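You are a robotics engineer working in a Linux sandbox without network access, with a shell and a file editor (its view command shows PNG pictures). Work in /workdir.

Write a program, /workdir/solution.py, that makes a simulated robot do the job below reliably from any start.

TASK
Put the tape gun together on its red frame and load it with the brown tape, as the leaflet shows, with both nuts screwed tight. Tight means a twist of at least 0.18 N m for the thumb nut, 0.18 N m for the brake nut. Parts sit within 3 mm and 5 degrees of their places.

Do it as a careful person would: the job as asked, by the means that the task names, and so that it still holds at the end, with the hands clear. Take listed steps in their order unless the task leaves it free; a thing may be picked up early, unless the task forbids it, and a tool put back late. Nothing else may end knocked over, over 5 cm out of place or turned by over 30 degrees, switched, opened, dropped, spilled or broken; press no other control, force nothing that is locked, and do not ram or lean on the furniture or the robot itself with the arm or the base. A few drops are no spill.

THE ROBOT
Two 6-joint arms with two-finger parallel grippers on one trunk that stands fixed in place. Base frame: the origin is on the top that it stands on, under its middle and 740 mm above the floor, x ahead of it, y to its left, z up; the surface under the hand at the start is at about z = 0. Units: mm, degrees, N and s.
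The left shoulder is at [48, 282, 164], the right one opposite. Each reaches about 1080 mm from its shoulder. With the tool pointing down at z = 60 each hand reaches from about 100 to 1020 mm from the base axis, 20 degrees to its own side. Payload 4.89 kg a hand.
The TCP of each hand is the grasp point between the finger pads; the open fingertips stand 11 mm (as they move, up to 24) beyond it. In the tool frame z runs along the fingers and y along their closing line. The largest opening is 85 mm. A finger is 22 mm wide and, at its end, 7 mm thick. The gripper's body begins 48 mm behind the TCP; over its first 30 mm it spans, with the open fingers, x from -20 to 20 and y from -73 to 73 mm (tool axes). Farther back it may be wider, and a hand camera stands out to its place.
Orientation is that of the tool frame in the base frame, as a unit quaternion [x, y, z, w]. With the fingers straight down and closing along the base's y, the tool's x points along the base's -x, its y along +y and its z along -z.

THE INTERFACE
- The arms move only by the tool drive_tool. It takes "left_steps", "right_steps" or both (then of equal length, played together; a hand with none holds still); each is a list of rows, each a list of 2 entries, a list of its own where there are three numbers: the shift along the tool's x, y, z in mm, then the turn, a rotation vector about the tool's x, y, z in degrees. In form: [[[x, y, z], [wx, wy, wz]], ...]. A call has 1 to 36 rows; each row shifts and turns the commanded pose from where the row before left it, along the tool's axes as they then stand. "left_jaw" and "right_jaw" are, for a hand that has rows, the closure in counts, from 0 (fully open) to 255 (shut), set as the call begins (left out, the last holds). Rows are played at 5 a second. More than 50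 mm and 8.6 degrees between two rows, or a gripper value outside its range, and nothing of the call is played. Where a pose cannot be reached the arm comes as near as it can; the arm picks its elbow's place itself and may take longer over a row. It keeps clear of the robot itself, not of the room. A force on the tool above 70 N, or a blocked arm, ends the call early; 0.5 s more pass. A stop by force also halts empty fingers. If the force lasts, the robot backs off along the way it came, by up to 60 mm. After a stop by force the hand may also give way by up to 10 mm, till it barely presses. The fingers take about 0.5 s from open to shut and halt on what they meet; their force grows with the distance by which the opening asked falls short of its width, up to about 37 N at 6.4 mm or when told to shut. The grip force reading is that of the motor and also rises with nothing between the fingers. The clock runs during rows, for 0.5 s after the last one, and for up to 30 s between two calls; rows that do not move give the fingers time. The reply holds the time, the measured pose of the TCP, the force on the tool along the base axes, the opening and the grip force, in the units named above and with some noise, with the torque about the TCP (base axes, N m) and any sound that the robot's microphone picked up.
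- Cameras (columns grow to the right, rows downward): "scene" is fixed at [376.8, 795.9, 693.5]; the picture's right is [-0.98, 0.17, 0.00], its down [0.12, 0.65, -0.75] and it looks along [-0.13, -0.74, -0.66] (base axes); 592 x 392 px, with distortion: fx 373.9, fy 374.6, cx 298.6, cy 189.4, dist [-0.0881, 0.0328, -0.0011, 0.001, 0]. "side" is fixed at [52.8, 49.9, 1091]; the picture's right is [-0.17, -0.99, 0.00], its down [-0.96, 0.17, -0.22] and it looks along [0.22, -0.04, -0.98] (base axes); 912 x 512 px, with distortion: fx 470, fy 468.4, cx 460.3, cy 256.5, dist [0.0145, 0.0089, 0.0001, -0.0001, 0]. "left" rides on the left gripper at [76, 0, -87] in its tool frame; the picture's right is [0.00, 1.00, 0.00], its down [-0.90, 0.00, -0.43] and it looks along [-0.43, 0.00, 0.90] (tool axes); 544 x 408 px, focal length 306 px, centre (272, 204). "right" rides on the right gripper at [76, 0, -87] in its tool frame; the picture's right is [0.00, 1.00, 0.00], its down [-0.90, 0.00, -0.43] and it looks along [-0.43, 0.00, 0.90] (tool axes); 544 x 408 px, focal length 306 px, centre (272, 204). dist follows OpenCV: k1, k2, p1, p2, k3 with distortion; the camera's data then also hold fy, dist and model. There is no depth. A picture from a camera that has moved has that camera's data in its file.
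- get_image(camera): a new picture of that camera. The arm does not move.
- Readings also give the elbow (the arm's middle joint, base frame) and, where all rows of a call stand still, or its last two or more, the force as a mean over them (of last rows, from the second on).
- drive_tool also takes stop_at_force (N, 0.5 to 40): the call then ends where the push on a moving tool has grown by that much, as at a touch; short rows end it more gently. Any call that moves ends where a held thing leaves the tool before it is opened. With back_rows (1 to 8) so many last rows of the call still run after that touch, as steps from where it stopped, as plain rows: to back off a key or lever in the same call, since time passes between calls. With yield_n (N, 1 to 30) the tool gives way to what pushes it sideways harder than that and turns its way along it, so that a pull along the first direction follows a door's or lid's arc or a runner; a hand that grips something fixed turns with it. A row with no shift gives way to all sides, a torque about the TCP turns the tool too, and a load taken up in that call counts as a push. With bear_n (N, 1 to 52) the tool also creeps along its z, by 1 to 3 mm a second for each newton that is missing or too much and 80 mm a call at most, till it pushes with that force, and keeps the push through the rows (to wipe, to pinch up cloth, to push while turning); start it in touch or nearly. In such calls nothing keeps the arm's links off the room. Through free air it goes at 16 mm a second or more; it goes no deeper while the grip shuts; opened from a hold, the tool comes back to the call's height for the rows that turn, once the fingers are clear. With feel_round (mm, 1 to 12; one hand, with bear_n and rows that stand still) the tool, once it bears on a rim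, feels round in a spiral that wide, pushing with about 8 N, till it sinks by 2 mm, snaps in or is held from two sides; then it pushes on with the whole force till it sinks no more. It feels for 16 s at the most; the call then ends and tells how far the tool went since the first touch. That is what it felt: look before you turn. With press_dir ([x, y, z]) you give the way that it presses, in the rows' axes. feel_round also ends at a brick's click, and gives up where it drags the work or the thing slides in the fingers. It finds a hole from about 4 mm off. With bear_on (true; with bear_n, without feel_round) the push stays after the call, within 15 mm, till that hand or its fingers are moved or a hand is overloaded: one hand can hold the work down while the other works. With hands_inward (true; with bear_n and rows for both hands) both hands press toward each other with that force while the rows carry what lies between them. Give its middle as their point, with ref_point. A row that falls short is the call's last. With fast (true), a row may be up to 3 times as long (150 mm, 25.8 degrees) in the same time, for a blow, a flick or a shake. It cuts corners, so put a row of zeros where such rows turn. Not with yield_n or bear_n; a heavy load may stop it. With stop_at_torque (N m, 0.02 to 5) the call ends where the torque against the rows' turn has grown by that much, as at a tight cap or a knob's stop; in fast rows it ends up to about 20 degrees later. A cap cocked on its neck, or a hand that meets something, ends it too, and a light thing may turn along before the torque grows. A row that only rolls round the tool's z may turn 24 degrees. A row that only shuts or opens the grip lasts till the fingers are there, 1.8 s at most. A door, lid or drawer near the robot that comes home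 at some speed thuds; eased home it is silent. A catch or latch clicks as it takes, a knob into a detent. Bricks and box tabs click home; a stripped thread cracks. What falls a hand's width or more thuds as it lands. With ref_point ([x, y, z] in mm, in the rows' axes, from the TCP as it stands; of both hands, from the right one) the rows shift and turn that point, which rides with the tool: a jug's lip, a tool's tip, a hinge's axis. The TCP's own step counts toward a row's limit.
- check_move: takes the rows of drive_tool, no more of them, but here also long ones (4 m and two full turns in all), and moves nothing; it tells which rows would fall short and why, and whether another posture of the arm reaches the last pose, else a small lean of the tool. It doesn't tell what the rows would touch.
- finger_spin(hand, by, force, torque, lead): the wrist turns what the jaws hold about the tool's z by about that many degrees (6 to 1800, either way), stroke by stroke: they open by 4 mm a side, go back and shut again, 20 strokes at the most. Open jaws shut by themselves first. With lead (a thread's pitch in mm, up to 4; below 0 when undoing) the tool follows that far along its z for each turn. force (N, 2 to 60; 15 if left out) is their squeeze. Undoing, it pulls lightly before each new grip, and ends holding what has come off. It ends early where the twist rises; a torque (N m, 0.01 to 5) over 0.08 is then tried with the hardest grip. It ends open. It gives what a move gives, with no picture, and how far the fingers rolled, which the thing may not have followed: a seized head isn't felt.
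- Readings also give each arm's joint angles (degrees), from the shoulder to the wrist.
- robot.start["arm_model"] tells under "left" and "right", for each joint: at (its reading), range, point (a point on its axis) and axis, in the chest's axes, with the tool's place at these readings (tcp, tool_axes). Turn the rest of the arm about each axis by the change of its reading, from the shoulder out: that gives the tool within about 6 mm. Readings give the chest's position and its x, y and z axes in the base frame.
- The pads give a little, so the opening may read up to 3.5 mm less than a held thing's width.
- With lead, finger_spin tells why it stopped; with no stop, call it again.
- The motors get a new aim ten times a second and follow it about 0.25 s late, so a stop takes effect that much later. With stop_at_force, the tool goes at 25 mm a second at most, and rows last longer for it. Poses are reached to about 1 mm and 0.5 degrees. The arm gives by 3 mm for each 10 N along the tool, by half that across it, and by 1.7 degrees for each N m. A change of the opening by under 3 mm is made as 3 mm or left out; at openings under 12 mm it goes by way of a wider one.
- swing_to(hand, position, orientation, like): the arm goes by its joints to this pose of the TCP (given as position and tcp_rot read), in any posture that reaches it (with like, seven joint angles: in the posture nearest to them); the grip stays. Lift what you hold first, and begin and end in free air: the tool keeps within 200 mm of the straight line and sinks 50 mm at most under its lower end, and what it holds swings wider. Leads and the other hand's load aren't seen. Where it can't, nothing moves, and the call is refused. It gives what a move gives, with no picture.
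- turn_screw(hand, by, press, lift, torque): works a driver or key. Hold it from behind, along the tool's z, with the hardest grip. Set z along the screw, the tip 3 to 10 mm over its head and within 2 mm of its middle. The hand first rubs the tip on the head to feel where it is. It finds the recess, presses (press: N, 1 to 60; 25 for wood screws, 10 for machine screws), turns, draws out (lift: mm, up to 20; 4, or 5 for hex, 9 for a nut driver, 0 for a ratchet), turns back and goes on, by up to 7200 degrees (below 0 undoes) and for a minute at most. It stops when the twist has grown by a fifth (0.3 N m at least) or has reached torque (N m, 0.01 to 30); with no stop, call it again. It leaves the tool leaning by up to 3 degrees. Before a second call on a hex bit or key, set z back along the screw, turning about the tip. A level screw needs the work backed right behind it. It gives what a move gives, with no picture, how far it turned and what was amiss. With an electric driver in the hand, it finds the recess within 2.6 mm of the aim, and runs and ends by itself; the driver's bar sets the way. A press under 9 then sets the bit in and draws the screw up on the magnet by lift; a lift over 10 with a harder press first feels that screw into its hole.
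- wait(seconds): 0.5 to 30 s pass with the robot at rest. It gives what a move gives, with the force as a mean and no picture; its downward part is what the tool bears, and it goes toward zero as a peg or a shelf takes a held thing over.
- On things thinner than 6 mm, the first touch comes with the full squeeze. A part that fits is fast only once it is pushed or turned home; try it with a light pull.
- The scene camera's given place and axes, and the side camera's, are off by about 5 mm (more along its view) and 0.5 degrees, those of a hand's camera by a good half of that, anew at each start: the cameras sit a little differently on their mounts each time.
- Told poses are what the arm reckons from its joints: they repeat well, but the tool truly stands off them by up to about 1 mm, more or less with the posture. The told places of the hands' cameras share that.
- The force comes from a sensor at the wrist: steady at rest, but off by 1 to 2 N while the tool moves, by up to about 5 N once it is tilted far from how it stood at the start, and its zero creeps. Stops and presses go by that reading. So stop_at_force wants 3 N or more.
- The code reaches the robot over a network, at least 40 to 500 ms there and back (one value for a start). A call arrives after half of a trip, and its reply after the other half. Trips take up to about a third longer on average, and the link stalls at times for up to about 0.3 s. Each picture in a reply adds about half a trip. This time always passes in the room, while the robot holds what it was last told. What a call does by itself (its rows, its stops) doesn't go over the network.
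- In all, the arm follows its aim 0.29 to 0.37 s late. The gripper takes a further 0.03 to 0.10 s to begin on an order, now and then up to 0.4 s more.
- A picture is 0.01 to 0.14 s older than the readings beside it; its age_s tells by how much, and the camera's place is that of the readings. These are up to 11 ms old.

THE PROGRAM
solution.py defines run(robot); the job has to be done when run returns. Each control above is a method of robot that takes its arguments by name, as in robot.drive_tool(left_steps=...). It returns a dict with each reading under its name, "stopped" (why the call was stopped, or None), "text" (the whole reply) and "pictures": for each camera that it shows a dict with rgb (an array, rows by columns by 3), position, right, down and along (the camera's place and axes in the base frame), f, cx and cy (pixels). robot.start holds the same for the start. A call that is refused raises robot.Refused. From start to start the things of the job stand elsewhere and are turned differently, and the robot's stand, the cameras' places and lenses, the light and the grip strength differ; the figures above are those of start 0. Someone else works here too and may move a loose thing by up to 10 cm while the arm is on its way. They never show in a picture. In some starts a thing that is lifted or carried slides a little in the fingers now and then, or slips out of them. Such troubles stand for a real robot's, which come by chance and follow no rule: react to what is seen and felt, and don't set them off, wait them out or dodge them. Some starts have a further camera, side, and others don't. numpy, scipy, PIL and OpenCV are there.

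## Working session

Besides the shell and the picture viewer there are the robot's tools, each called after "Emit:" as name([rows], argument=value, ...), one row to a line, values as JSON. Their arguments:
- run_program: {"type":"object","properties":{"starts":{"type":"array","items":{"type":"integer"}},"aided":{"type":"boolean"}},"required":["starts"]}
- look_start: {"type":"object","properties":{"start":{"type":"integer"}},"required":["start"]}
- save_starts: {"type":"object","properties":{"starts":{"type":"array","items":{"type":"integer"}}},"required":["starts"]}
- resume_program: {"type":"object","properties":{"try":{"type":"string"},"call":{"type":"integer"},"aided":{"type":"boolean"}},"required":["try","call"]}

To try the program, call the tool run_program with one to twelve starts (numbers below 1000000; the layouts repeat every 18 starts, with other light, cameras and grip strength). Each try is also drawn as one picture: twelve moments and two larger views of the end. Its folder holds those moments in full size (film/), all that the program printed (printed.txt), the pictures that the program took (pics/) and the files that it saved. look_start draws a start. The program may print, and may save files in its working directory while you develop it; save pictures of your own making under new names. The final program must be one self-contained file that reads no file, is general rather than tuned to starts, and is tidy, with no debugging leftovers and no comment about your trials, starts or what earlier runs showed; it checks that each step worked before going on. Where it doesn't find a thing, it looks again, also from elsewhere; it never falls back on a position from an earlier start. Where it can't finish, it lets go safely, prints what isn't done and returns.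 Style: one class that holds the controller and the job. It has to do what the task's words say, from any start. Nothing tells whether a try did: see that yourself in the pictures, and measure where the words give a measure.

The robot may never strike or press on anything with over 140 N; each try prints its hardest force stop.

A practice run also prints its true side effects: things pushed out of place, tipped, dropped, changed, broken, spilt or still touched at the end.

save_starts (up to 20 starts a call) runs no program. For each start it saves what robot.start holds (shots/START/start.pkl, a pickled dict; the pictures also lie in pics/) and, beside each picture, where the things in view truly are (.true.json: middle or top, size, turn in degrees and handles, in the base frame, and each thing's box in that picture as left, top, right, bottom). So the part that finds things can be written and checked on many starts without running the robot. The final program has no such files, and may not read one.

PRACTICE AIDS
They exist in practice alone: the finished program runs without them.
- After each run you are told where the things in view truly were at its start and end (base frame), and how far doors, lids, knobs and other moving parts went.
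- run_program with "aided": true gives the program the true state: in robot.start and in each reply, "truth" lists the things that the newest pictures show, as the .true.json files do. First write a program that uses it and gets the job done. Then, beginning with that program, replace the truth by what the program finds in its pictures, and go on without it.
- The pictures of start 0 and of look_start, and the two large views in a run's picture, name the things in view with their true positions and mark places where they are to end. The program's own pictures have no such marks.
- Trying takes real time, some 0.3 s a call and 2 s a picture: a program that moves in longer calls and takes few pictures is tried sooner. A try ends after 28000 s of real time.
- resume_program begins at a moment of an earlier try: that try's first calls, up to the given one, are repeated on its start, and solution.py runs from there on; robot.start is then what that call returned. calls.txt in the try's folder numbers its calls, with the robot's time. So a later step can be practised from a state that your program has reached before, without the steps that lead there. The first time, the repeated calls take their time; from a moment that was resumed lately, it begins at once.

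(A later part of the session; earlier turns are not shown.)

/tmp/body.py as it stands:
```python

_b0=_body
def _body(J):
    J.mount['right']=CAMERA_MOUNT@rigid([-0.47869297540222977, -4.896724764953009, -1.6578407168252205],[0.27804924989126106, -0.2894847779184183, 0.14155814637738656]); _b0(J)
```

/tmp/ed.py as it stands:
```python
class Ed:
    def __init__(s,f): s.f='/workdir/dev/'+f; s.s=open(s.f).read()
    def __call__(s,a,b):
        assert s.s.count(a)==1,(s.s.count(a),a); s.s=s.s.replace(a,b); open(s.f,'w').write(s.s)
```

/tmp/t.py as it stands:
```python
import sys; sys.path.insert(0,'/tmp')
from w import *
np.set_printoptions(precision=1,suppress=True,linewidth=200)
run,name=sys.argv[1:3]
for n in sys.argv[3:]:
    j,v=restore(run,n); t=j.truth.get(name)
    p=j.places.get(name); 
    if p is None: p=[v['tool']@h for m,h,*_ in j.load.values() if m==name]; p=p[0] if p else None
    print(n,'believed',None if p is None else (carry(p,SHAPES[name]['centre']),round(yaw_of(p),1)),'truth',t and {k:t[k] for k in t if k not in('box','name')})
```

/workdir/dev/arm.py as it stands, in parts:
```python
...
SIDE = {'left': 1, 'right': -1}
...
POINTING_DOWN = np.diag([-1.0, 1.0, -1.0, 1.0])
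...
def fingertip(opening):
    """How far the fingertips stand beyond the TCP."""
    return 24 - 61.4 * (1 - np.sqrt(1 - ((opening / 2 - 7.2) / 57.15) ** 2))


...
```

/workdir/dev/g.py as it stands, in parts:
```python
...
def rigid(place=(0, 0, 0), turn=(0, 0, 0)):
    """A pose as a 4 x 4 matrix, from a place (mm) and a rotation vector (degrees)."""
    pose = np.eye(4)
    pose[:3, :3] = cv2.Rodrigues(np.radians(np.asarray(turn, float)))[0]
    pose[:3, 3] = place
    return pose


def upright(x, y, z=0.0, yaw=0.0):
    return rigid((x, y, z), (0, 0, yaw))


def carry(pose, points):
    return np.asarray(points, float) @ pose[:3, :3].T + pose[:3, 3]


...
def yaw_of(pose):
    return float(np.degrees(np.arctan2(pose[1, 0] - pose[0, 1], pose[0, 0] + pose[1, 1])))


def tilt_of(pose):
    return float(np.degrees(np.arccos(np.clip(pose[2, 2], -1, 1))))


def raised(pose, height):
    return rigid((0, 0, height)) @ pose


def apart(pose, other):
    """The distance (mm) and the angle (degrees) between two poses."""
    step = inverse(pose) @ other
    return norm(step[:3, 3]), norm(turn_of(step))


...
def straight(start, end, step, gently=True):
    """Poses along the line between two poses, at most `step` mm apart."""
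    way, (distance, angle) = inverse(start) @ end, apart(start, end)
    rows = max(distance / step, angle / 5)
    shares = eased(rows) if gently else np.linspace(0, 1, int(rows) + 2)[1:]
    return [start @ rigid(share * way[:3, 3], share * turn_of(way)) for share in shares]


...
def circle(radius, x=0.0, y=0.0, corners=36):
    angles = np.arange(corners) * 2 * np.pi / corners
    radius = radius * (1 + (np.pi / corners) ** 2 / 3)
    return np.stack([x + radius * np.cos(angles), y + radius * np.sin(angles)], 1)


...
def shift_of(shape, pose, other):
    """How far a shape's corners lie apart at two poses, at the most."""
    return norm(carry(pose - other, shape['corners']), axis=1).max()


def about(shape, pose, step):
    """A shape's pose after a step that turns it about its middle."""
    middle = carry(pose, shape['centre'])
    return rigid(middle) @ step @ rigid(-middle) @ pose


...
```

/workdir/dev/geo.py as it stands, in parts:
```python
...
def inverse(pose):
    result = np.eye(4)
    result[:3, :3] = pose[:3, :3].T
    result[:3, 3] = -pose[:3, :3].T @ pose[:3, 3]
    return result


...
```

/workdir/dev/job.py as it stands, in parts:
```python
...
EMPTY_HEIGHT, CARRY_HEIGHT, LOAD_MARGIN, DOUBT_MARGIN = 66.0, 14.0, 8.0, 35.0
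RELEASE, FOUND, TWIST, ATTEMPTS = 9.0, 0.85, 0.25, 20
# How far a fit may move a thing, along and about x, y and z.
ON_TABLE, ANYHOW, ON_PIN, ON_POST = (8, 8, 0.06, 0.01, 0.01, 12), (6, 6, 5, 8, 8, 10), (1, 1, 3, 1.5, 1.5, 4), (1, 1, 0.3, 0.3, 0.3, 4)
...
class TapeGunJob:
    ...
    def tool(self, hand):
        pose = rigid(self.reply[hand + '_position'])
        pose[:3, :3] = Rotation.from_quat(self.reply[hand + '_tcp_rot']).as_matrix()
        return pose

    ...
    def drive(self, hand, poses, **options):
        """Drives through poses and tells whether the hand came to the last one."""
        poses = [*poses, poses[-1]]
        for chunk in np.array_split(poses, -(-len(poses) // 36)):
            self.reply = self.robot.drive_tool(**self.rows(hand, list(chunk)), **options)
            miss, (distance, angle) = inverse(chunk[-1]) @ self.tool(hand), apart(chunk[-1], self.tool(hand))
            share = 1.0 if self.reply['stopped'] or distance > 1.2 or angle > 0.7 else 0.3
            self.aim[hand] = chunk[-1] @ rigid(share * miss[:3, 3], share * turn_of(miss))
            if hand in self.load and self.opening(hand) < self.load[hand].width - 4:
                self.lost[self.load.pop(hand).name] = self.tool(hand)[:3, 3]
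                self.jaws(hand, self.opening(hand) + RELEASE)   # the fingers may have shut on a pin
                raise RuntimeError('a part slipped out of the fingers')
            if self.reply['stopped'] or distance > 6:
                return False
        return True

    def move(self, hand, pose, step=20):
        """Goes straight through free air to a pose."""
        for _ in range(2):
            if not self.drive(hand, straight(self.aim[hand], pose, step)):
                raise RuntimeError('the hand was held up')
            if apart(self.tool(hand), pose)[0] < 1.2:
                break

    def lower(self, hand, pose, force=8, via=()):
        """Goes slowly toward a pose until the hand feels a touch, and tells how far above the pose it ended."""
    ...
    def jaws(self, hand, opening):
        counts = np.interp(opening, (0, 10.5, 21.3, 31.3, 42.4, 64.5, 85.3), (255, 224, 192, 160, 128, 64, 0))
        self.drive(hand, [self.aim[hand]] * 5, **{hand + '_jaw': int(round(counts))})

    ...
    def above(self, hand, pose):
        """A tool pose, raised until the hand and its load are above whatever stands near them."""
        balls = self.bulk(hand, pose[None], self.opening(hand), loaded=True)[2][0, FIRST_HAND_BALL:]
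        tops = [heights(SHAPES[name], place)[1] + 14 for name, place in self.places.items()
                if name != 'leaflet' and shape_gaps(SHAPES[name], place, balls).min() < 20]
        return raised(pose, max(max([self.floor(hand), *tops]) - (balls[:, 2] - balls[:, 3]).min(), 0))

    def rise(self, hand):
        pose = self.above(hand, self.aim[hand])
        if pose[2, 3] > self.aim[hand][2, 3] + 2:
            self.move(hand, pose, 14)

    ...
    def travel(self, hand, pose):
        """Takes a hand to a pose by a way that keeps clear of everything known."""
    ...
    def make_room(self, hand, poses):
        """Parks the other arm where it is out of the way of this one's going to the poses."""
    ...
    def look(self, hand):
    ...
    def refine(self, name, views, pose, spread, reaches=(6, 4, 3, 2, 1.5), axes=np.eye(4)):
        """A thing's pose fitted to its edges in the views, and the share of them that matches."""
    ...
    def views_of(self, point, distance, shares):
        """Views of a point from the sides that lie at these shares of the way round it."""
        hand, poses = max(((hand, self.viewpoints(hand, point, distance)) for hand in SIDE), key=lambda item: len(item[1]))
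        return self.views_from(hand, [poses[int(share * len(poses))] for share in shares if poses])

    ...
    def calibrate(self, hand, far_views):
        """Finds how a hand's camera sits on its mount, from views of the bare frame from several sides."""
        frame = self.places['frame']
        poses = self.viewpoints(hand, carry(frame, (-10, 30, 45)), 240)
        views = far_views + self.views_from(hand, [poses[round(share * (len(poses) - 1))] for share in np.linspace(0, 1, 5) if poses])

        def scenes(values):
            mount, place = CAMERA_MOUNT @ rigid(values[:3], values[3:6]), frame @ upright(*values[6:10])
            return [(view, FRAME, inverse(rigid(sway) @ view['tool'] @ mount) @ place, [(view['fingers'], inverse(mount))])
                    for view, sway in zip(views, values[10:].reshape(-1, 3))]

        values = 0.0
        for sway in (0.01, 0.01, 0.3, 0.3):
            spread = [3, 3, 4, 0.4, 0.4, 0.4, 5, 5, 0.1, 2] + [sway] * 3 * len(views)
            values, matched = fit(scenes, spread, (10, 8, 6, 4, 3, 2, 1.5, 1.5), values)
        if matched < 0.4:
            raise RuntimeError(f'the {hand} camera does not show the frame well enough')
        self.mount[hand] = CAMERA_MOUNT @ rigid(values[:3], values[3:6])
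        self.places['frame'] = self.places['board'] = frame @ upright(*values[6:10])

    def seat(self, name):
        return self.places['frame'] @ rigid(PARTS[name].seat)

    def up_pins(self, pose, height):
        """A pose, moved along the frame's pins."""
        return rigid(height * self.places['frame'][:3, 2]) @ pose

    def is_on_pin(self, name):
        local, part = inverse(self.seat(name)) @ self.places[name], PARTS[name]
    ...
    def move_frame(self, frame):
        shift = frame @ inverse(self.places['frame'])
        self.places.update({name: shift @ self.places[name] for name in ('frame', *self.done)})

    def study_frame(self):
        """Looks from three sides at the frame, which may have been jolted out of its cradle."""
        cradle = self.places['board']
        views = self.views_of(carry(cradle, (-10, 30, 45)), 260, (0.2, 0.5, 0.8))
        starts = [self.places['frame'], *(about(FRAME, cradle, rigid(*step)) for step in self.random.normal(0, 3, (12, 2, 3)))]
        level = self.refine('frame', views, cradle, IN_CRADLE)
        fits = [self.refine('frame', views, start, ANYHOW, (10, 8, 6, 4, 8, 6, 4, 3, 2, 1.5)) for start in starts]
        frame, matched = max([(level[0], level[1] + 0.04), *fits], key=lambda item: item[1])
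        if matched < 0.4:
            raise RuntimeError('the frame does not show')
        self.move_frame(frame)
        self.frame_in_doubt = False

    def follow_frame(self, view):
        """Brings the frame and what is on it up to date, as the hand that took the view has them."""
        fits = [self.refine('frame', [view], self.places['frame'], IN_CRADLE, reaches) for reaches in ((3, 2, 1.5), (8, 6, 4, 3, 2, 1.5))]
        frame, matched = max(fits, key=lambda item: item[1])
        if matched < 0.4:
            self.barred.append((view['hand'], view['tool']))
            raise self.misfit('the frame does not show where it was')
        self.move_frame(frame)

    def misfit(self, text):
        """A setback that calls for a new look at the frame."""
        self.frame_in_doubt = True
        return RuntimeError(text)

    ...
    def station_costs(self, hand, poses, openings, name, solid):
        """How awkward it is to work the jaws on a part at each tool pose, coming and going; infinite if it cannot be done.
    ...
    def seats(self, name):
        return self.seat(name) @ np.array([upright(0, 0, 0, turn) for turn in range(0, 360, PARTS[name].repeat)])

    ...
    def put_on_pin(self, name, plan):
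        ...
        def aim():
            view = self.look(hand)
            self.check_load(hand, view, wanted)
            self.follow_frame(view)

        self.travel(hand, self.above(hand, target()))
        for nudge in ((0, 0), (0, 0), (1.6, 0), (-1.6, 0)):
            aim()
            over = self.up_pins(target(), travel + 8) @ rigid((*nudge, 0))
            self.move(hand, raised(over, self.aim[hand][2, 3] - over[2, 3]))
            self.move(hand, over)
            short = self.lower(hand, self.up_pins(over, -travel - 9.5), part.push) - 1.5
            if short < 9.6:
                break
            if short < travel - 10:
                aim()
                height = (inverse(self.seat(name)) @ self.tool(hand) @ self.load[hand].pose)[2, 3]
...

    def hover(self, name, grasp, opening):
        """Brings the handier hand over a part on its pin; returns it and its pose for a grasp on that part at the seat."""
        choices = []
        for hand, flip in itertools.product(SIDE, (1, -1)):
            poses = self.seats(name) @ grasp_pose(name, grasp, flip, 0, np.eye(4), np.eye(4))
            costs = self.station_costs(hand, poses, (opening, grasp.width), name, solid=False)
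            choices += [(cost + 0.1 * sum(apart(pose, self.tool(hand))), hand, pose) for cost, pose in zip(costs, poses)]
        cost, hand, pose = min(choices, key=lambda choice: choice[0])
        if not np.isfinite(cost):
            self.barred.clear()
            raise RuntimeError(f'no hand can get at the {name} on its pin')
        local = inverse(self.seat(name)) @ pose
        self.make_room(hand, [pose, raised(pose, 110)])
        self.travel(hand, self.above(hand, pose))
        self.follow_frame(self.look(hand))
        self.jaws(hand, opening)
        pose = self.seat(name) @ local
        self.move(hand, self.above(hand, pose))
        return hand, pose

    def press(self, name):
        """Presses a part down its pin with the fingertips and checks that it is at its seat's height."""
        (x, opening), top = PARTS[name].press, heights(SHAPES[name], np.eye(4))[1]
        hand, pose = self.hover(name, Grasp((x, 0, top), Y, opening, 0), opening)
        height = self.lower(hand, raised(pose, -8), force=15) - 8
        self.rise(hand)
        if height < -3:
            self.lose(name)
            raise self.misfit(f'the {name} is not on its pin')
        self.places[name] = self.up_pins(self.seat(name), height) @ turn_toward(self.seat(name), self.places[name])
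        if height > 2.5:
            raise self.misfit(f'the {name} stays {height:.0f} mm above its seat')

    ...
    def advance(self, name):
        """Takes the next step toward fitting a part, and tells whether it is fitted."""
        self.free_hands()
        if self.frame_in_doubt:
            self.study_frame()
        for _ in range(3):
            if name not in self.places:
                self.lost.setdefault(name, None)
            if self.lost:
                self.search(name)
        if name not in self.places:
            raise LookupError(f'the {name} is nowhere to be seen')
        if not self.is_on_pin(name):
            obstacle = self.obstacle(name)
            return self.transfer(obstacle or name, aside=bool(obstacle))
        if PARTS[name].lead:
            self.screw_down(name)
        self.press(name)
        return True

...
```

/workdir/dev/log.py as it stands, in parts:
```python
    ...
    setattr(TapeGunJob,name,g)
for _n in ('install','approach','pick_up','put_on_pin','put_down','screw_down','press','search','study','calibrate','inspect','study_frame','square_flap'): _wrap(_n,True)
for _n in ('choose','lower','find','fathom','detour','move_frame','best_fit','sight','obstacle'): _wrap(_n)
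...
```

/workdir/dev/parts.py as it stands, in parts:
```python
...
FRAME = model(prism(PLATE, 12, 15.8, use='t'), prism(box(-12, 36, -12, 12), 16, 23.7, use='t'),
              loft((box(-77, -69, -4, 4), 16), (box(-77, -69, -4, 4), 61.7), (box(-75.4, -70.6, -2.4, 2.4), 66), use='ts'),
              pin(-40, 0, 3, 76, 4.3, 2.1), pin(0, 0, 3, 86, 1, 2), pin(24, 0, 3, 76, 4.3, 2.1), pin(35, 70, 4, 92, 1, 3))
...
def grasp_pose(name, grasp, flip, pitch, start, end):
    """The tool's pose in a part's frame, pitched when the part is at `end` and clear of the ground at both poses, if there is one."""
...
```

```bash
cd /workdir; python3 - <<'E'
import sys,re; sys.path.insert(0,'/tmp')
from ed import Ed
e=Ed('job.py')
e('''    def up_pins(self, pose, height):
        """A pose, moved along the frame's pins."""
        return rigid(height * self.places['frame'][:3, 2]) @ pose

''','')
e.s=e.s.replace('self.up_pins(','raised('); open(e.f,'w').write(e.s)
s=e.s
a=s.index('    def study_frame'); b=s.index('    def follow_frame')
e(s[a:b],'''    def study_frame(self):
        """Looks at the frame from three sides and tells whether it lies in its cradle."""
        cradle = self.places['board']
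        views = self.views_of(carry(cradle, (-10, 30, 45)), 260, (0.2, 0.5, 0.8))
        starts = [about(FRAME, cradle, rigid(step[:3], step[3:])) for step in self.random.normal(0, (5, 5, 2, 2, 2, 12), (30, 6))]
        fits = [self.refine('frame', views, start, ANYHOW, (10, 8, 10, 8, 6, 4, 3, 2, 1.5)) for start in (self.places['frame'], cradle, *starts)]
        frame, matched = max(fits, key=lambda item: item[1])
        if matched < 0.4:
            raise RuntimeError('the frame does not show')
        seated = tilt_of(frame) < 1.2 and abs(frame[2, 3] - cradle[2, 3]) < 1.8 and shift_of(FRAME, frame, cradle) < FRAME_PLAY + 2
        self.move_frame(upright(*frame[:2, 3], cradle[2, 3], yaw_of(frame)) if seated else frame)
        if seated:
            self.places['board'] = self.places['frame']
        return seated

''')
e('''        if matched < 0.4:
            self.barred.append((view['hand'], view['tool']))
            raise self.misfit('the frame does not show where it was')
''','''        if matched < 0.4 or shift_of(FRAME, frame, self.places['board']) > FRAME_PLAY:
            self.barred.append((view['hand'], view['tool']))
            raise self.misfit('the frame does not show where it was')
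''')
e('''RELEASE, FOUND, TWIST, ATTEMPTS = 9.0, 0.85, 0.25, 20''','''RELEASE, FRAME_PLAY, FOUND, TWIST, ATTEMPTS = 9.0, 4.5, 0.85, 0.25, 20''')
s=e.s
a=s.index('    def hover('); b=s.index('    def press(')
e(s[a:b],'''    def go_over(self, name, poses, openings):
        """Brings the handier hand over the handiest of some tool poses for work on a thing; returns that hand and pose."""
        choices = [(cost + 0.1 * sum(apart(pose, self.tool(hand))), hand, pose) for hand in SIDE
                   for cost, pose in zip(self.station_costs(hand, poses, openings, name, solid=False), poses)]
        cost, hand, pose = min(choices, key=lambda choice: choice[0])
        if not np.isfinite(cost):
            self.barred.clear()
            raise RuntimeError(f'no hand can get at the {name} on the board')
        self.make_room(hand, [raised(pose, 110), pose])
        self.travel(hand, self.above(hand, pose))
        return hand, pose

    def hover(self, name, grasp, opening):
        """Brings a hand over a part on its pin; returns it and its pose for a grasp on that part at the seat."""
        poses = np.concatenate([self.seats(name) @ grasp_pose(name, grasp, flip, 0, np.eye(4), np.eye(4)) for flip in (1, -1)])
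        hand, pose = self.go_over(name, poses, (opening, grasp.width))
        local = inverse(self.seat(name)) @ pose
        self.follow_frame(self.look(hand))
        self.jaws(hand, opening)
        pose = self.seat(name) @ local
        self.move(hand, self.above(hand, pose))
        return hand, pose

    def reseat_frame(self):
        """Presses the fingertips on the frame and rubs it back into its cradle, which has to hold it against the nuts' twist."""
        frame, cradle = self.places['frame'], self.places['board']
        spots = carry(frame, [(-28, 45, 16), (0, 45, 16), (5, 80, 16)] + [(-60, 0, 72)] * ('cheek bar' in self.done))
        poses = np.array([upright(x, y, z + fingertip(0) + 3, yaw) @ POINTING_DOWN for x, y, z in spots for yaw in range(0, 360, 15)])
        hand, pose = self.go_over('frame', poses, (0, 0))
        self.jaws(hand, 0)
        self.move(hand, self.above(hand, pose))
        self.lower(hand, raised(pose, -10), force=4)
        start, tip = self.aim[hand], carry(self.aim[hand], (0, 0, fingertip(0)))
        shift = (carry(cradle @ inverse(frame), tip) - tip) * (1, 1, 0)
        goal = rigid(shift) @ start @ upright(0, 0, 0, yaw_of(frame) - yaw_of(cradle))
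        self.drive(hand, straight(start, goal, 2) + [upright(x, y) @ goal for x, y in circle(2.5, corners=12)] + [goal], bear_n=6)
        self.rise(hand)

''')
e('''        if self.frame_in_doubt:
            self.study_frame()
''','''        if self.frame_in_doubt and not self.study_frame():
            self.reseat_frame()
            return False
        self.frame_in_doubt = False
''')
l=Ed('log.py')
l("'study_frame',","'study_frame','reseat_frame',")
E
cat >> /tmp/body.py <<'E'
_b1=_body
def _body(J):
    J.frame_in_doubt=True; _b1(J)
E
python3 dev/resume.py 018_start52 93 /tmp/body.py
```

```text
try 018_start52 call 582
```

Emit:
resume_program(try="018_start52", call=582, aided=true)

```text
start 52: the program ran to its end; ended at 2022 s after 286 calls; force stops 0; side effects: none; picture: runs/021_start52/film.png
truly, at the start (base frame, mm): wiper flap middle [376.0, 32.0, 26.0], turned -84.0 degrees; pressure roller middle [376.0, 248.0, 26.0], turned 118.0 degrees; pistol grip middle [150.0, 265.0, 22.0], turned -145.0 degrees; cheek bar middle [311.0, 125.0, 14.0], turned -85.0 degrees; tape hub middle [110.0, -250.0, 26.0], turned -98.0 degrees; parcel tape middle [393.0, -381.0, 24.0], turned 143.0 degrees; brake disc middle [197.0, -67.0, 5.0], turned -99.0 degrees; thumb nut middle [160.0, 27.0, 8.0], turned -173.0 degrees; brake nut middle [116.0, -117.0, 8.0], turned -158.0 degrees; leaflet middle [525.0, -71.0, 133.0], turned -90.0 degrees; rib rest middle [311.0, 125.0, 6.0], turned 5.0 degrees; tape gun frame middle [331.0, -98.0, 52.0], turned -90.0 degrees
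truly, at the end (base frame, mm): wiper flap middle [308.0, -34.0, 42.0], turned -89.0 degrees; pressure roller middle [287.0, -68.0, 42.0], turned 120.0 degrees; pistol grip middle [234.0, -129.0, 46.0], turned -89.0 degrees; cheek bar middle [288.0, -85.0, 70.0], turned -89.0 degrees; tape hub middle [359.0, -142.0, 42.0], turned 1.0 degrees; parcel tape middle [358.0, -142.0, 43.0], turned -169.0 degrees; brake disc middle [358.0, -142.0, 73.0], turned -87.0 degrees; thumb nut middle [288.0, -109.0, 80.0], turned 121.0 degrees; brake nut middle [358.0, -143.0, 86.0], turned 157.0 degrees
Fitting the cheek bar: the fingers did not close on the cheek bar as they should.
done 9 time 2022.0
```

```bash
cd /workdir; cut -c1-150 runs/021_start52/log.txt | grep -v "best_fit\| find \|choose\|obstacle\|approach\|in hand" | head -42 | sed 's/stopped in row/row/; s/drive_tool //'; python3 /tmp/t.py 021_start52 'cheek bar' 7 8 9 | cut -c1-150;  python3 /tmp/t.py 021_start52 'tape gun frame' 3 6 | cut -c1-150
```

```text
 582     0 install cheek bar ...
 583  1158   put_down right [4] ...
 587  1169    ! right [320.1, 278.2, 24.6] F[-0.3, -0.3, 0.1] w27.9 row 10 (right hand): touch
 587  1169     lower right <320.0 278.1 20.2 y-89.9 t0.4> -> 4.38
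 591  1176   study_frame  ...
 597  1191     look v001 left <338.2 -80.2 210.7 y-139.8 t14.9> w84.9
 601  1200     look v002 left <378.3 -147.8 192.9 y-40.1 t22.1> w84.9
 605  1206     look v003 left <357.1 -28.4 192.8 y60.0 t22.3> w84.9
 605  1206     move_frame <282.0 -106.5 4.3 y-90.9 t2.4> -> None
 605  1206   study_frame  -> False
 605  1206   reseat_frame  ...
 612  1234    ! left [327.9, -107.1, 42.6] F[0.0, 0.1, 1.6] w0.0 row 33 (left hand): touch
 612  1234     lower left <327.6 -106.9 35.1 y-0.0 t0.0> -> 7.52
 615  1243   study_frame  ...
 620  1254     look v004 left <338.4 -80.8 210.1 y-140.0 t15.1> w85.2
 624  1263     look v005 left <378.4 -147.5 192.8 y-40.3 t22.0> w85.2
 628  1269     look v006 left <357.3 -28.5 192.3 y60.0 t22.0> w85.2
 628  1269     move_frame <288.7 -107.2 -0.1 y-90.2 t0.0> -> None
 628  1269   study_frame  -> True
 636  1296     look v007 right <319.7 278.6 100.9 y90.4 t0.3> w84.9
 636  1296     sight cheek bar view -> True
 636  1296   pick_up cheek bar Plan(33 right w28 o50 at<288.8 -85.2 91.4 y89.8 t0.0>) ...
 640  1307     lower right <319.8 280.9 24.5 y90.1 t0.2> -> 1.29
 642  1312   pick_up cheek bar Plan(33 right w28 o50 at<288.8 -85.2 91.4 y89.8 t0.0>) RAISED the fingers did not close on the cheek bar as they should
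 651  1330     look v008 right <319.9 280.1 101.3 y-89.6 t0.2> w85.2
 651  1330     sight cheek bar view -> True
 658  1346     look v009 left <326.8 280.9 100.6 y-90.4 t0.1> w85.2
 658  1346     sight cheek bar view -> True
 658  1346   pick_up cheek bar Plan(43 left w28 o50 at<288.8 -85.2 92.4 y-90.2 t0.0>) ...
 662  1357     lower left <326.3 281.5 24.4 y-90.1 t0.0> -> 0.65
 666  1362     look v010 left <326.3 281.3 47.4 y-89.8 t0.1> w27.9
 666  1362   put_on_pin cheek bar Plan(43 left w28 o50 at<288.8 -85.2 92.4 y-90.2 t0.0>) ...
 671  1373     look v011 left <288.4 -85.2 138.8 y-89.9 t0.1> w27.9
 671  1373     move_frame <289.0 -107.3 -0.1 y-90.2 t0.0> -> None
 674  1379     lower left <289.1 -85.3 91.7 y-90.2 t0.2> 6 -> 1.58
 677  1384   put_on_pin cheek bar Plan(43 left w28 o50 at<288.8 -85.2 92.4 y-90.2 t0.0>) -> 0.08
 677  1384   inspect cheek bar left ...
 680  1387     look v012 left <289.5 -85.2 122.2 y-89.8 t0.4> w84.9
 680  1387     move_frame <289.2 -107.7 -0.1 y-90.1 t0.0> -> None
 680  1387   inspect cheek bar left -> 0.73
 680  1387 install thumb nut ...
 687  1399     look v013 right <160.1 28.0 100.7 y58.8 t0.2> w84.9
7 believed (array([320.2, 280.4,   3.1]), -89.9) truth {'centre': [320.0, 282.0, 2.0], 'size': [123.0, 28.0, 4.0], 'yaw': -90.0, 'tilt': 0, 'foot_top_
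8 believed (array([319.8, 282.5,   3.1]), -89.9) truth {'centre': [327.0, 282.0, 2.0], 'size': [123.0, 28.0, 4.0], 'yaw': -90.0, 'tilt': 0, 'foot_top_
9 believed (array([326.7, 282.8,   2. ]), -90.2) truth {'centre': [327.0, 282.0, 2.0], 'size': [123.0, 28.0, 4.0], 'yaw': -90.0, 'tilt': 0, 'foot_top_
3 believed None truth {'centre': [327.0, -98.0, 54.0], 'size': [155.0, 119.0, 80.0], 'yaw': -91.0, 'tilt': 3, 'foot_top_z': [10.0, 98.0]}
6 believed None truth {'centre': [332.0, -99.0, 52.0], 'size': [155.0, 119.0, 80.0], 'yaw': -90.0, 'tilt': 0, 'foot_top_z': [12.0, 92.0]}
```

```bash
cd /workdir; ls; ls dev; wc -l dev/*.py; cat dev/build.sh
```

```text
__pycache__
dev
pics
runs
shots
solution.py
start0
arm.py
base.py
build.sh
data.py
drop.py
drops.py
e1.py
e2.py
e3.py
e4.py
e5.py
e6.py
e7.py
fitdev.py
g.py
geo.py
job.py
lib.py
log.py
m_frame.py
m_frame2.py
m_parts.py
moves.py
parts.py
resume.py
t_gamma.py
tile.py
truth.pkl
vision.py
x.py
   140 dev/arm.py
    40 dev/base.py
    13 dev/data.py
    28 dev/drop.py
    18 dev/drops.py
    11 dev/e1.py
    19 dev/e2.py
    29 dev/e3.py
    19 dev/e4.py
    49 dev/e5.py
    40 dev/e6.py
     8 dev/e7.py
    49 dev/fitdev.py
   211 dev/g.py
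   133 dev/geo.py
   963 dev/job.py
    52 dev/lib.py
    67 dev/log.py
    40 dev/m_frame.py
    35 dev/m_frame2.py
    48 dev/m_parts.py
    11 dev/moves.py
   148 dev/parts.py
    29 dev/resume.py
    14 dev/t_gamma.py
    27 dev/tile.py
   218 dev/vision.py
    39 dev/x.py
  2498 total
#!/bin/bash
cd /workdir; cat dev/g.py dev/arm.py dev/parts.py dev/vision.py dev/job.py "$@" > solution.py; python3 -m py_compile solution.py
```

```bash
cd /workdir; cat dev/g.py dev/arm.py
```

```text
import itertools
from collections import namedtuple
from contextlib import contextmanager, suppress

import cv2
import numpy as np
from numpy.linalg import inv as inverse, norm
from scipy.spatial.transform import Rotation


def rigid(place=(0, 0, 0), turn=(0, 0, 0)):
    """A pose as a 4 x 4 matrix, from a place (mm) and a rotation vector (degrees)."""
    pose = np.eye(4)
    pose[:3, :3] = cv2.Rodrigues(np.radians(np.asarray(turn, float)))[0]
    pose[:3, 3] = place
    return pose


def upright(x, y, z=0.0, yaw=0.0):
    return rigid((x, y, z), (0, 0, yaw))


def carry(pose, points):
    return np.asarray(points, float) @ pose[:3, :3].T + pose[:3, 3]


def turn_of(pose):
    return Rotation.from_matrix(pose[:3, :3]).as_rotvec(degrees=True)


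def yaw_of(pose):
    return float(np.degrees(np.arctan2(pose[1, 0] - pose[0, 1], pose[0, 0] + pose[1, 1])))


def tilt_of(pose):
    return float(np.degrees(np.arccos(np.clip(pose[2, 2], -1, 1))))


def raised(pose, height):
    return rigid((0, 0, height)) @ pose


def apart(pose, other):
    """The distance (mm) and the angle (degrees) between two poses."""
    step = inverse(pose) @ other
    return norm(step[:3, 3]), norm(turn_of(step))


def eased(rows):
    """Shares of a way for a move that starts and ends gently and is no faster than one of so many even rows."""
    shares = np.linspace(0, 1, int(1.5 * rows) + 2)[1:]
    return shares ** 2 * (3 - 2 * shares)


def straight(start, end, step, gently=True):
    """Poses along the line between two poses, at most `step` mm apart."""
    way, (distance, angle) = inverse(start) @ end, apart(start, end)
    rows = max(distance / step, angle / 5)
    shares = eased(rows) if gently else np.linspace(0, 1, int(rows) + 2)[1:]
    return [start @ rigid(share * way[:3, 3], share * turn_of(way)) for share in shares]


def unit(vectors):
    return vectors / (norm(vectors, axis=-1, keepdims=True) + 1e-12)


def circle(radius, x=0.0, y=0.0, corners=36):
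    angles = np.arange(corners) * 2 * np.pi / corners
    radius = radius * (1 + (np.pi / corners) ** 2 / 3)
    return np.stack([x + radius * np.cos(angles), y + radius * np.sin(angles)], 1)


def box(x0, x1, y0, y1):
    return np.array([[x0, y0], [x1, y0], [x1, y1], [x0, y1]], float)


def rounded(corners, radii):
    """An anticlockwise convex outline with its corners rounded off."""
    corners, outline = np.asarray(corners, float), []
    for corner, before, after, radius in zip(corners, np.roll(corners, 1, 0), np.roll(corners, -1, 0), radii):
        back, ahead = unit(before - corner), unit(after - corner)
        half = np.arccos(back @ ahead) / 2
        centre = corner + unit(back + ahead) * radius / np.sin(half)
        angles = np.arctan2(back[0], -back[1]) + np.linspace(0, np.pi - 2 * half, 5)
        outline.append(centre + radius * np.c_[np.cos(angles), np.sin(angles)])
    return np.concatenate(outline)


def loft(*rings, use='tsb'):
    """A convex solid through anticlockwise (outline, height) rings; `use` names its edges: top, side, bottom."""
    levels = [np.c_[outline, np.full(len(outline), float(height))] for outline, height in rings]
    up = np.tile([0.0, 0.0, 1.0], (len(levels[0]), 1))
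    bands = [unit(np.cross(np.roll(low, -1, 0) - low, high - low)) for low, high in zip(levels, levels[1:])]
    faces = [-up, *bands, up]
    rims = [(level, np.roll(level, -1, 0), faces[k], faces[k + 1]) for k, level in enumerate(levels)]
    edges = {'b': rims[:1], 't': rims[1:],
             's': [(levels[k], levels[k + 1], band, np.roll(band, 1, 0)) for k, band in enumerate(bands)]}
    corners, normals = np.concatenate(levels), np.concatenate([*bands, up[:1], -up[:1]])
    return {'corners': corners, 'normals': normals, 'offsets': (normals @ corners.T).max(1),
            'edges': [np.stack(group, 1) for key in use for group in edges[key]]}


def prism(outline, low, high, use='tsb'):
    return loft((outline, low), (outline, high), use=use)


def mark(outline, height, facing=1.0):
    """The rim of a hole in a level face."""
    points = np.c_[outline, np.full(len(outline), height)]
    normal = np.tile([0.0, 0.0, facing], (len(points), 1))
    return {'edges': [np.stack([points, np.roll(points, -1, 0), normal, 0 * normal], 1)]}


def model(*pieces, spacing=2.0):
    """Points along the pieces' edges, each with its direction and the normals of its two faces."""
    edges = np.concatenate([e for piece in pieces for e in piece['edges']])
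    counts = np.maximum(1, np.round(norm(edges[:, 1] - edges[:, 0], axis=1) / spacing)).astype(int)
    share = np.concatenate([(np.arange(n) + 0.5) / n for n in counts])[:, None]
    start, end, face_a, face_b = np.repeat(edges, counts, 0).transpose(1, 0, 2)
    solids = [piece for piece in pieces if 'normals' in piece]
    corners = np.concatenate([solid['corners'] for solid in solids])
    centre = (corners.min(0) + corners.max(0)) / 2
    return {'points': start + share * (end - start), 'along': unit(end - start), 'face_a': face_a, 'face_b': face_b,
            'sharp': (face_a * face_b).sum(1) < 0.8, 'solids': solids, 'corners': corners, 'centre': centre,
            'radius': norm(corners - centre, axis=1).max()}


def shift_of(shape, pose, other):
    """How far a shape's corners lie apart at two poses, at the most."""
    return norm(carry(pose - other, shape['corners']), axis=1).max()


def about(shape, pose, step):
    """A shape's pose after a step that turns it about its middle."""
    middle = carry(pose, shape['centre'])
    return rigid(middle) @ step @ rigid(-middle) @ pose


def distinct(shape, poses, count, spacing):
    """The first few of the poses that lie well apart."""
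    chosen = []
    for pose in poses:
        if len(chosen) < count and all(shift_of(shape, pose, other) > spacing for other in chosen):
            chosen.append(pose)
    return chosen


def heights(shape, pose):
    """The heights of a shape's lowest and highest corners."""
    levels = carry(pose, shape['corners'])[:, 2]
    return levels.min(), levels.max()


def shape_gaps(shape, pose, balls):
    """The gap from each ball (x, y, z, radius) to a shape, or 40 mm if it is wider."""
    centres, gaps = carry(inverse(pose), balls[..., :3]), np.full(balls.shape[:-1], 40.0)
    near = norm(centres - shape['centre'], axis=-1) - balls[..., 3] < shape['radius'] + 40
    outside = [(centres[near] @ solid['normals'].T - solid['offsets']).max(1) for solid in shape['solids']]
    gaps[near] = np.minimum(np.min(outside, 0) - balls[near][:, 3], 40)
    return gaps


def hidden(solids, points, eye, grow=-0.15):
    """Which of the points one of the solids hides from the eye."""
    result = np.zeros(len(points), bool)
    for solid in solids:
        start = solid['normals'] @ eye - solid['offsets'] - grow
        end = points @ solid['normals'].T - solid['offsets'] - grow
        crossing = start / np.where(np.abs(start - end) < 1e-9, 1e-9, start - end)
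        enter = np.where((start > 0) & (end <= 0), crossing, 0).max(1)
        leave = np.where((start <= 0) & (end > 0), crossing, 1).min(1)
        result |= ~((start > 0) & (end > 0)).any(1) & (enter < leave)
    return result


def project(view, points):
    """Pixels of points given in the camera's frame."""
    return view['centre'] + view['focal'] * points[..., :2] / np.maximum(points[..., 2:], 1.0)


def visible_edges(shape, seen_at, view, covers=()):
    """Indices of a shape's edge points that show; poses are given in the camera's frame."""
    eye = inverse(seen_at)[:3, 3]
    sight = unit(eye - shape['points'])
    front_a, front_b = (sight * shape['face_a']).sum(1) > 0, (sight * shape['face_b']).sum(1) > 0
    index = np.flatnonzero((front_a != front_b) | (front_a & shape['sharp']))
    local = carry(seen_at, shape['points'][index])
    pixels = project(view, local)
    height, width = view['image'].shape[:2]
    keep = (local[:, 2] > 20) & (pixels > 4).all(1) & (pixels < (width - 5, height - 5)).all(1)
    keep &= ~hidden(shape['solids'], shape['points'][index], eye) | ~shape['face_b'][index].any(1)
    for solids, pose in covers:
        keep &= ~hidden(solids, carry(inverse(pose), local), inverse(pose)[:3, 3], grow=0.7)
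    return index[keep]


def find_edges(view, pixels, tangents, reach):
    """For each point, the normal, the way along it to the likeliest edge (px) and that edge's strength."""
    normals = np.stack([tangents[:, 1], -tangents[:, 0]], 1)
    steps = np.arange(-reach - 1.5, reach + 1.51, 0.5)
    line = pixels[:, None] + steps[None, :, None] * normals[:, None]
    profile = sum(cv2.remap(view['image'], (line + side * tangents[:, None]).astype(np.float32), None,
                            cv2.INTER_CUBIC, borderMode=cv2.BORDER_REPLICATE) for side in (-1, 0, 1)) / 3
    slope = norm((profile[:, 2:] - profile[:, :-2]).reshape(len(pixels), len(steps) - 2, -1), axis=2)
    middle, before, after = slope[:, 1:-1], slope[:, :-2], slope[:, 2:]
    steps = steps[2:-2]
    worth = np.where((middle >= before) & (middle > after), np.sqrt(middle), 0) * np.exp(-0.8 * (steps / reach) ** 2)
    best = np.arange(len(pixels)), worth.argmax(1)
    bend = np.minimum(before[best] - 2 * middle[best] + after[best], -1e-6)
    shift = steps[best[1]] + 0.25 * np.clip((before[best] - after[best]) / bend, -1, 1)
    return normals, shift, np.where(worth[best] > 0, middle[best], 0)


# ---------------------------------------------------------------- the arms' kinematics and bulk

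SIDE = {'left': 1, 'right': -1}
OTHER = {'left': 'right', 'right': 'left'}
SHOULDER_Z, UPPER_ARM, FOREARM, WRIST_OFFSET, WRIST_LINK, WRIST_TO_TCP = 164.0, 425.0, 392.0, 134.0, 100.0, 242.0
FIRST_WRIST_BALL, FIRST_HAND_BALL = 23, 34
POINTING_DOWN = np.diag([-1.0, 1.0, -1.0, 1.0])
CAMERA_MOUNT = rigid((76, 0, -86.8), (0, -25.48, 0)) @ rigid(turn=(0, 0, 90))
MAST = np.array([[0, 0, 0, 0, 0, 30, 48], [-50, 0, 92, 38, 0, 92, 30], [0, 0, 100, -150, 0, 820, 24],
                 [-130, -30, 860, -130, 30, 860, 75]], float)


def fingertip(opening):
    """How far the fingertips stand beyond the TCP."""
    return 24 - 61.4 * (1 - np.sqrt(1 - ((opening / 2 - 7.2) / 57.15) ** 2))


def finger_solids(opening):
    """The gripper as it hides things from its own camera, in the tool's frame."""
    half, tip = opening / 2, fingertip(opening)
    solids = [prism(box(-20, 20, -42, 42), -100, -48)]
    for side in (-1, 1):
        def span(x, near, far):
            return box(-x, x, *sorted((side * near, side * far)))
        solids += [prism(span(11.3, half, half + 8), tip - 38, tip), prism(span(9, half + 7, half + 13), tip - 38, tip - 5),
                   loft((span(20, 4, 74), -90), (span(19, half - 1, half + 36), tip - 36))]
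    return solids


def hand_balls(opening):
    """The gripper and its camera as balls (x, y, z, radius) in the tool's frame."""
    half, tip = opening / 2, fingertip(opening)
    balls = [(0, 0, -100, 42), (0, 0, -135, 42), (81, 0, -99, 25), (52, 0, -118, 14), (-42, 0, -102, 24)]
    for side in (-1, 1):
        balls += [(0, side * 16, -68, 22)]
        for x in (-8, 8):
            balls += [(x, side * (half + 3.5), tip - 3.5, 3.7), (1.3 * x, side * (half + 10), tip - 45, 10),
                      (x, side * (half + 26), tip - 53, 9), (1.3 * x, side * (57 + half / 5), -66 - half / 2, 11)]
            balls += [(0.75 * x, side * (half + 6.5), tip - back, 6) for back in (11, 20, 29)]
    return np.array(balls)


def backed(pose, distance=30):
    return pose @ rigid((0, 0, -distance))


def retreat(pose):
    """Poses on the way by which an open hand leaves a part: back along its fingers, then up."""
    return np.array([pose, backed(pose, 14), backed(pose), raised(backed(pose), 28), raised(backed(pose), 70)])


def tool_poses(base, side, stances):
    """Tool poses of stances: heading and reach from the arm's base, height, and roll, pitch and lean of the tool."""
    heading, reach, height, roll, pitch, lean = np.atleast_2d(stances).T
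    cos, sin = np.cos(np.radians(heading)), np.sin(np.radians(heading))
    poses = np.tile(np.eye(4), (len(heading), 1, 1))
    poses[:, :3, :3] = Rotation.from_euler('ZYX', np.c_[heading + roll, 180 + pitch, lean], degrees=True).as_matrix()
    poses[:, :3, 3] = np.c_[base[0] + reach * cos + side * WRIST_OFFSET * sin,
                            base[1] + reach * sin - side * WRIST_OFFSET * cos, height]
    return poses


def stance_of(base, side, pose):
    away = pose[:2, 3] - base
    reach = np.sqrt(max(away @ away - WRIST_OFFSET ** 2, 1.0))
    heading = np.degrees(np.arctan2(away[1], away[0]) + side * np.arctan2(WRIST_OFFSET, reach))
    yaw, pitch, lean = np.degrees([np.arctan2(-pose[1, 0], -pose[0, 0]), np.arcsin(pose[2, 0]), np.arctan2(-pose[2, 1], -pose[2, 2])])
    return np.array([heading, reach, pose[2, 3], (yaw - heading + 180) % 360 - 180, pitch, lean])


def skeleton(base, side, poses):
    """An arm's links as capsules (start, end, radius) at each tool pose, and the room left in its joints (degrees)."""
    axis = poses[:, :3, 2]
    wrist = poses[:, :3, 3] - WRIST_TO_TCP * axis
    foot, up = np.tile(np.r_[base, 0.0], (len(poses), 1)), np.array([0.0, 0.0, 1.0])
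    away = (wrist - foot)[:, :2]
    distance = norm(away, axis=1)
    heading = np.arctan2(away[:, 1], away[:, 0]) + side * np.arcsin(np.minimum(WRIST_OFFSET / distance, 1))
    out = np.c_[np.cos(heading), np.sin(heading), 0 * heading]
    inward = side * np.cross(out, up)
    link = unit(np.cross(axis, -side * inward))
    knuckle = wrist - WRIST_LINK * link
    shoulder = foot + SHOULDER_Z * up
    ahead, above = ((knuckle - shoulder) * out).sum(1), knuckle[:, 2] - SHOULDER_Z
    bend = np.arccos(np.clip((ahead ** 2 + above ** 2 - UPPER_ARM ** 2 - FOREARM ** 2) / (2 * UPPER_ARM * FOREARM), -1, 1))
    lean = np.arctan2(ahead, above) - np.arctan2(FOREARM * np.sin(bend), UPPER_ARM + FOREARM * np.cos(bend))
    elbow = shoulder + UPPER_ARM * (np.sin(lean)[:, None] * out + np.cos(lean)[:, None] * up)
    roll = np.arctan2((np.cross(link, poses[:, :3, 0]) * axis).sum(1), -(link * poses[:, :3, 0]).sum(1))
    room = np.min([172 - np.degrees(np.abs(roll)), np.degrees(bend) - 16, 160 - np.degrees(bend), distance - 160,
                   55 - np.degrees(np.abs(np.arcsin((axis * inward).sum(1))))], 0)
    links = [(foot, shoulder, 66), (shoulder, shoulder + 150 * inward, 62),
             (shoulder + 138 * inward, elbow + 138 * inward, 52), (elbow + 150 * inward, elbow + 10 * inward, 62),
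             (elbow + 7 * inward, knuckle - 127 * inward, 42), (knuckle - 137 * inward, knuckle, 42),
             (knuckle - 12 * link, wrist, 42), (wrist - 12 * axis, wrist + 100 * axis, 42)]
    return np.stack([np.c_[a, b, np.full(len(poses), r)] for a, b, r in links], 1), room


def arm_balls(links, poses, hand):
    """Balls that fill the links from the shoulder outward, followed by the hand's balls."""
    balls = []
    for link, count in zip(links.transpose(1, 0, 2)[1:], (3, 8, 3, 9, 4, 3, 4)):
        share = np.linspace(0, 1, count)[None, :, None]
        centres = link[:, None, :3] * (1 - share) + link[:, None, 3:6] * share
        balls.append(np.concatenate([centres, np.broadcast_to(link[:, None, 6:], (len(poses), count, 1))], 2))
    centres = hand[:, :3] @ poses[:, :3, :3].transpose(0, 2, 1) + poses[:, None, :3, 3]
    balls.append(np.concatenate([centres, np.broadcast_to(hand[:, 3:], (len(poses), len(hand), 1))], 2))
    return np.concatenate(balls, 1)


def capsule_gaps(balls, capsules):
    """Gaps between balls (poses, n, 4) and capsules (poses or 1, m, 7), as (poses, n, m)."""
    start, span = capsules[:, None, :, :3], (capsules[..., 3:6] - capsules[..., :3])[:, None]
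    offset = balls[:, :, None, :3] - start
    share = np.clip((offset * span).sum(-1) / ((span * span).sum(-1) + 1e-9), 0, 1)
    return norm(offset - share[..., None] * span, axis=-1) - balls[:, :, None, 3] - capsules[:, None, :, 6]


def arm_capsules(base, side, pose):
    """A whole arm at a tool pose as capsules."""
    hand = [np.r_[carry(pose, [start, end]).ravel(), radius]
            for start, end, radius in (((0, 0, -95), (0, 0, -35), 70), ((40, 0, -105), (81, 0, -99), 27))]
    return np.concatenate([skeleton(base, side, pose[None])[0][0], hand])


def capsule_balls(capsules):
    share = np.linspace(0, 1, 9)[:, None, None]
    return (capsules[:, [0, 1, 2, 6]] * (1 - share) + capsules[:, 3:] * share).reshape(-1, 4)


def stance_path(base, side, corners, step):
    """Tool poses through stances, about `step` mm apart, slowing at each corner."""
    stances = []
    for start, end in zip(corners, corners[1:]):
        heading, reach, height, roll, pitch, lean = change = end - start
        distance = norm([np.radians(heading) * (max(start[1], end[1]) + 60), reach, height])
        rows = max(distance / step, max(abs(heading + roll) + abs(pitch) + abs(lean), abs(heading)) * 5.5 / step)
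        stances += [start + share * change for share in eased(rows)] if rows > 0.02 or not stances else []
    return tool_poses(base, side, stances)
```

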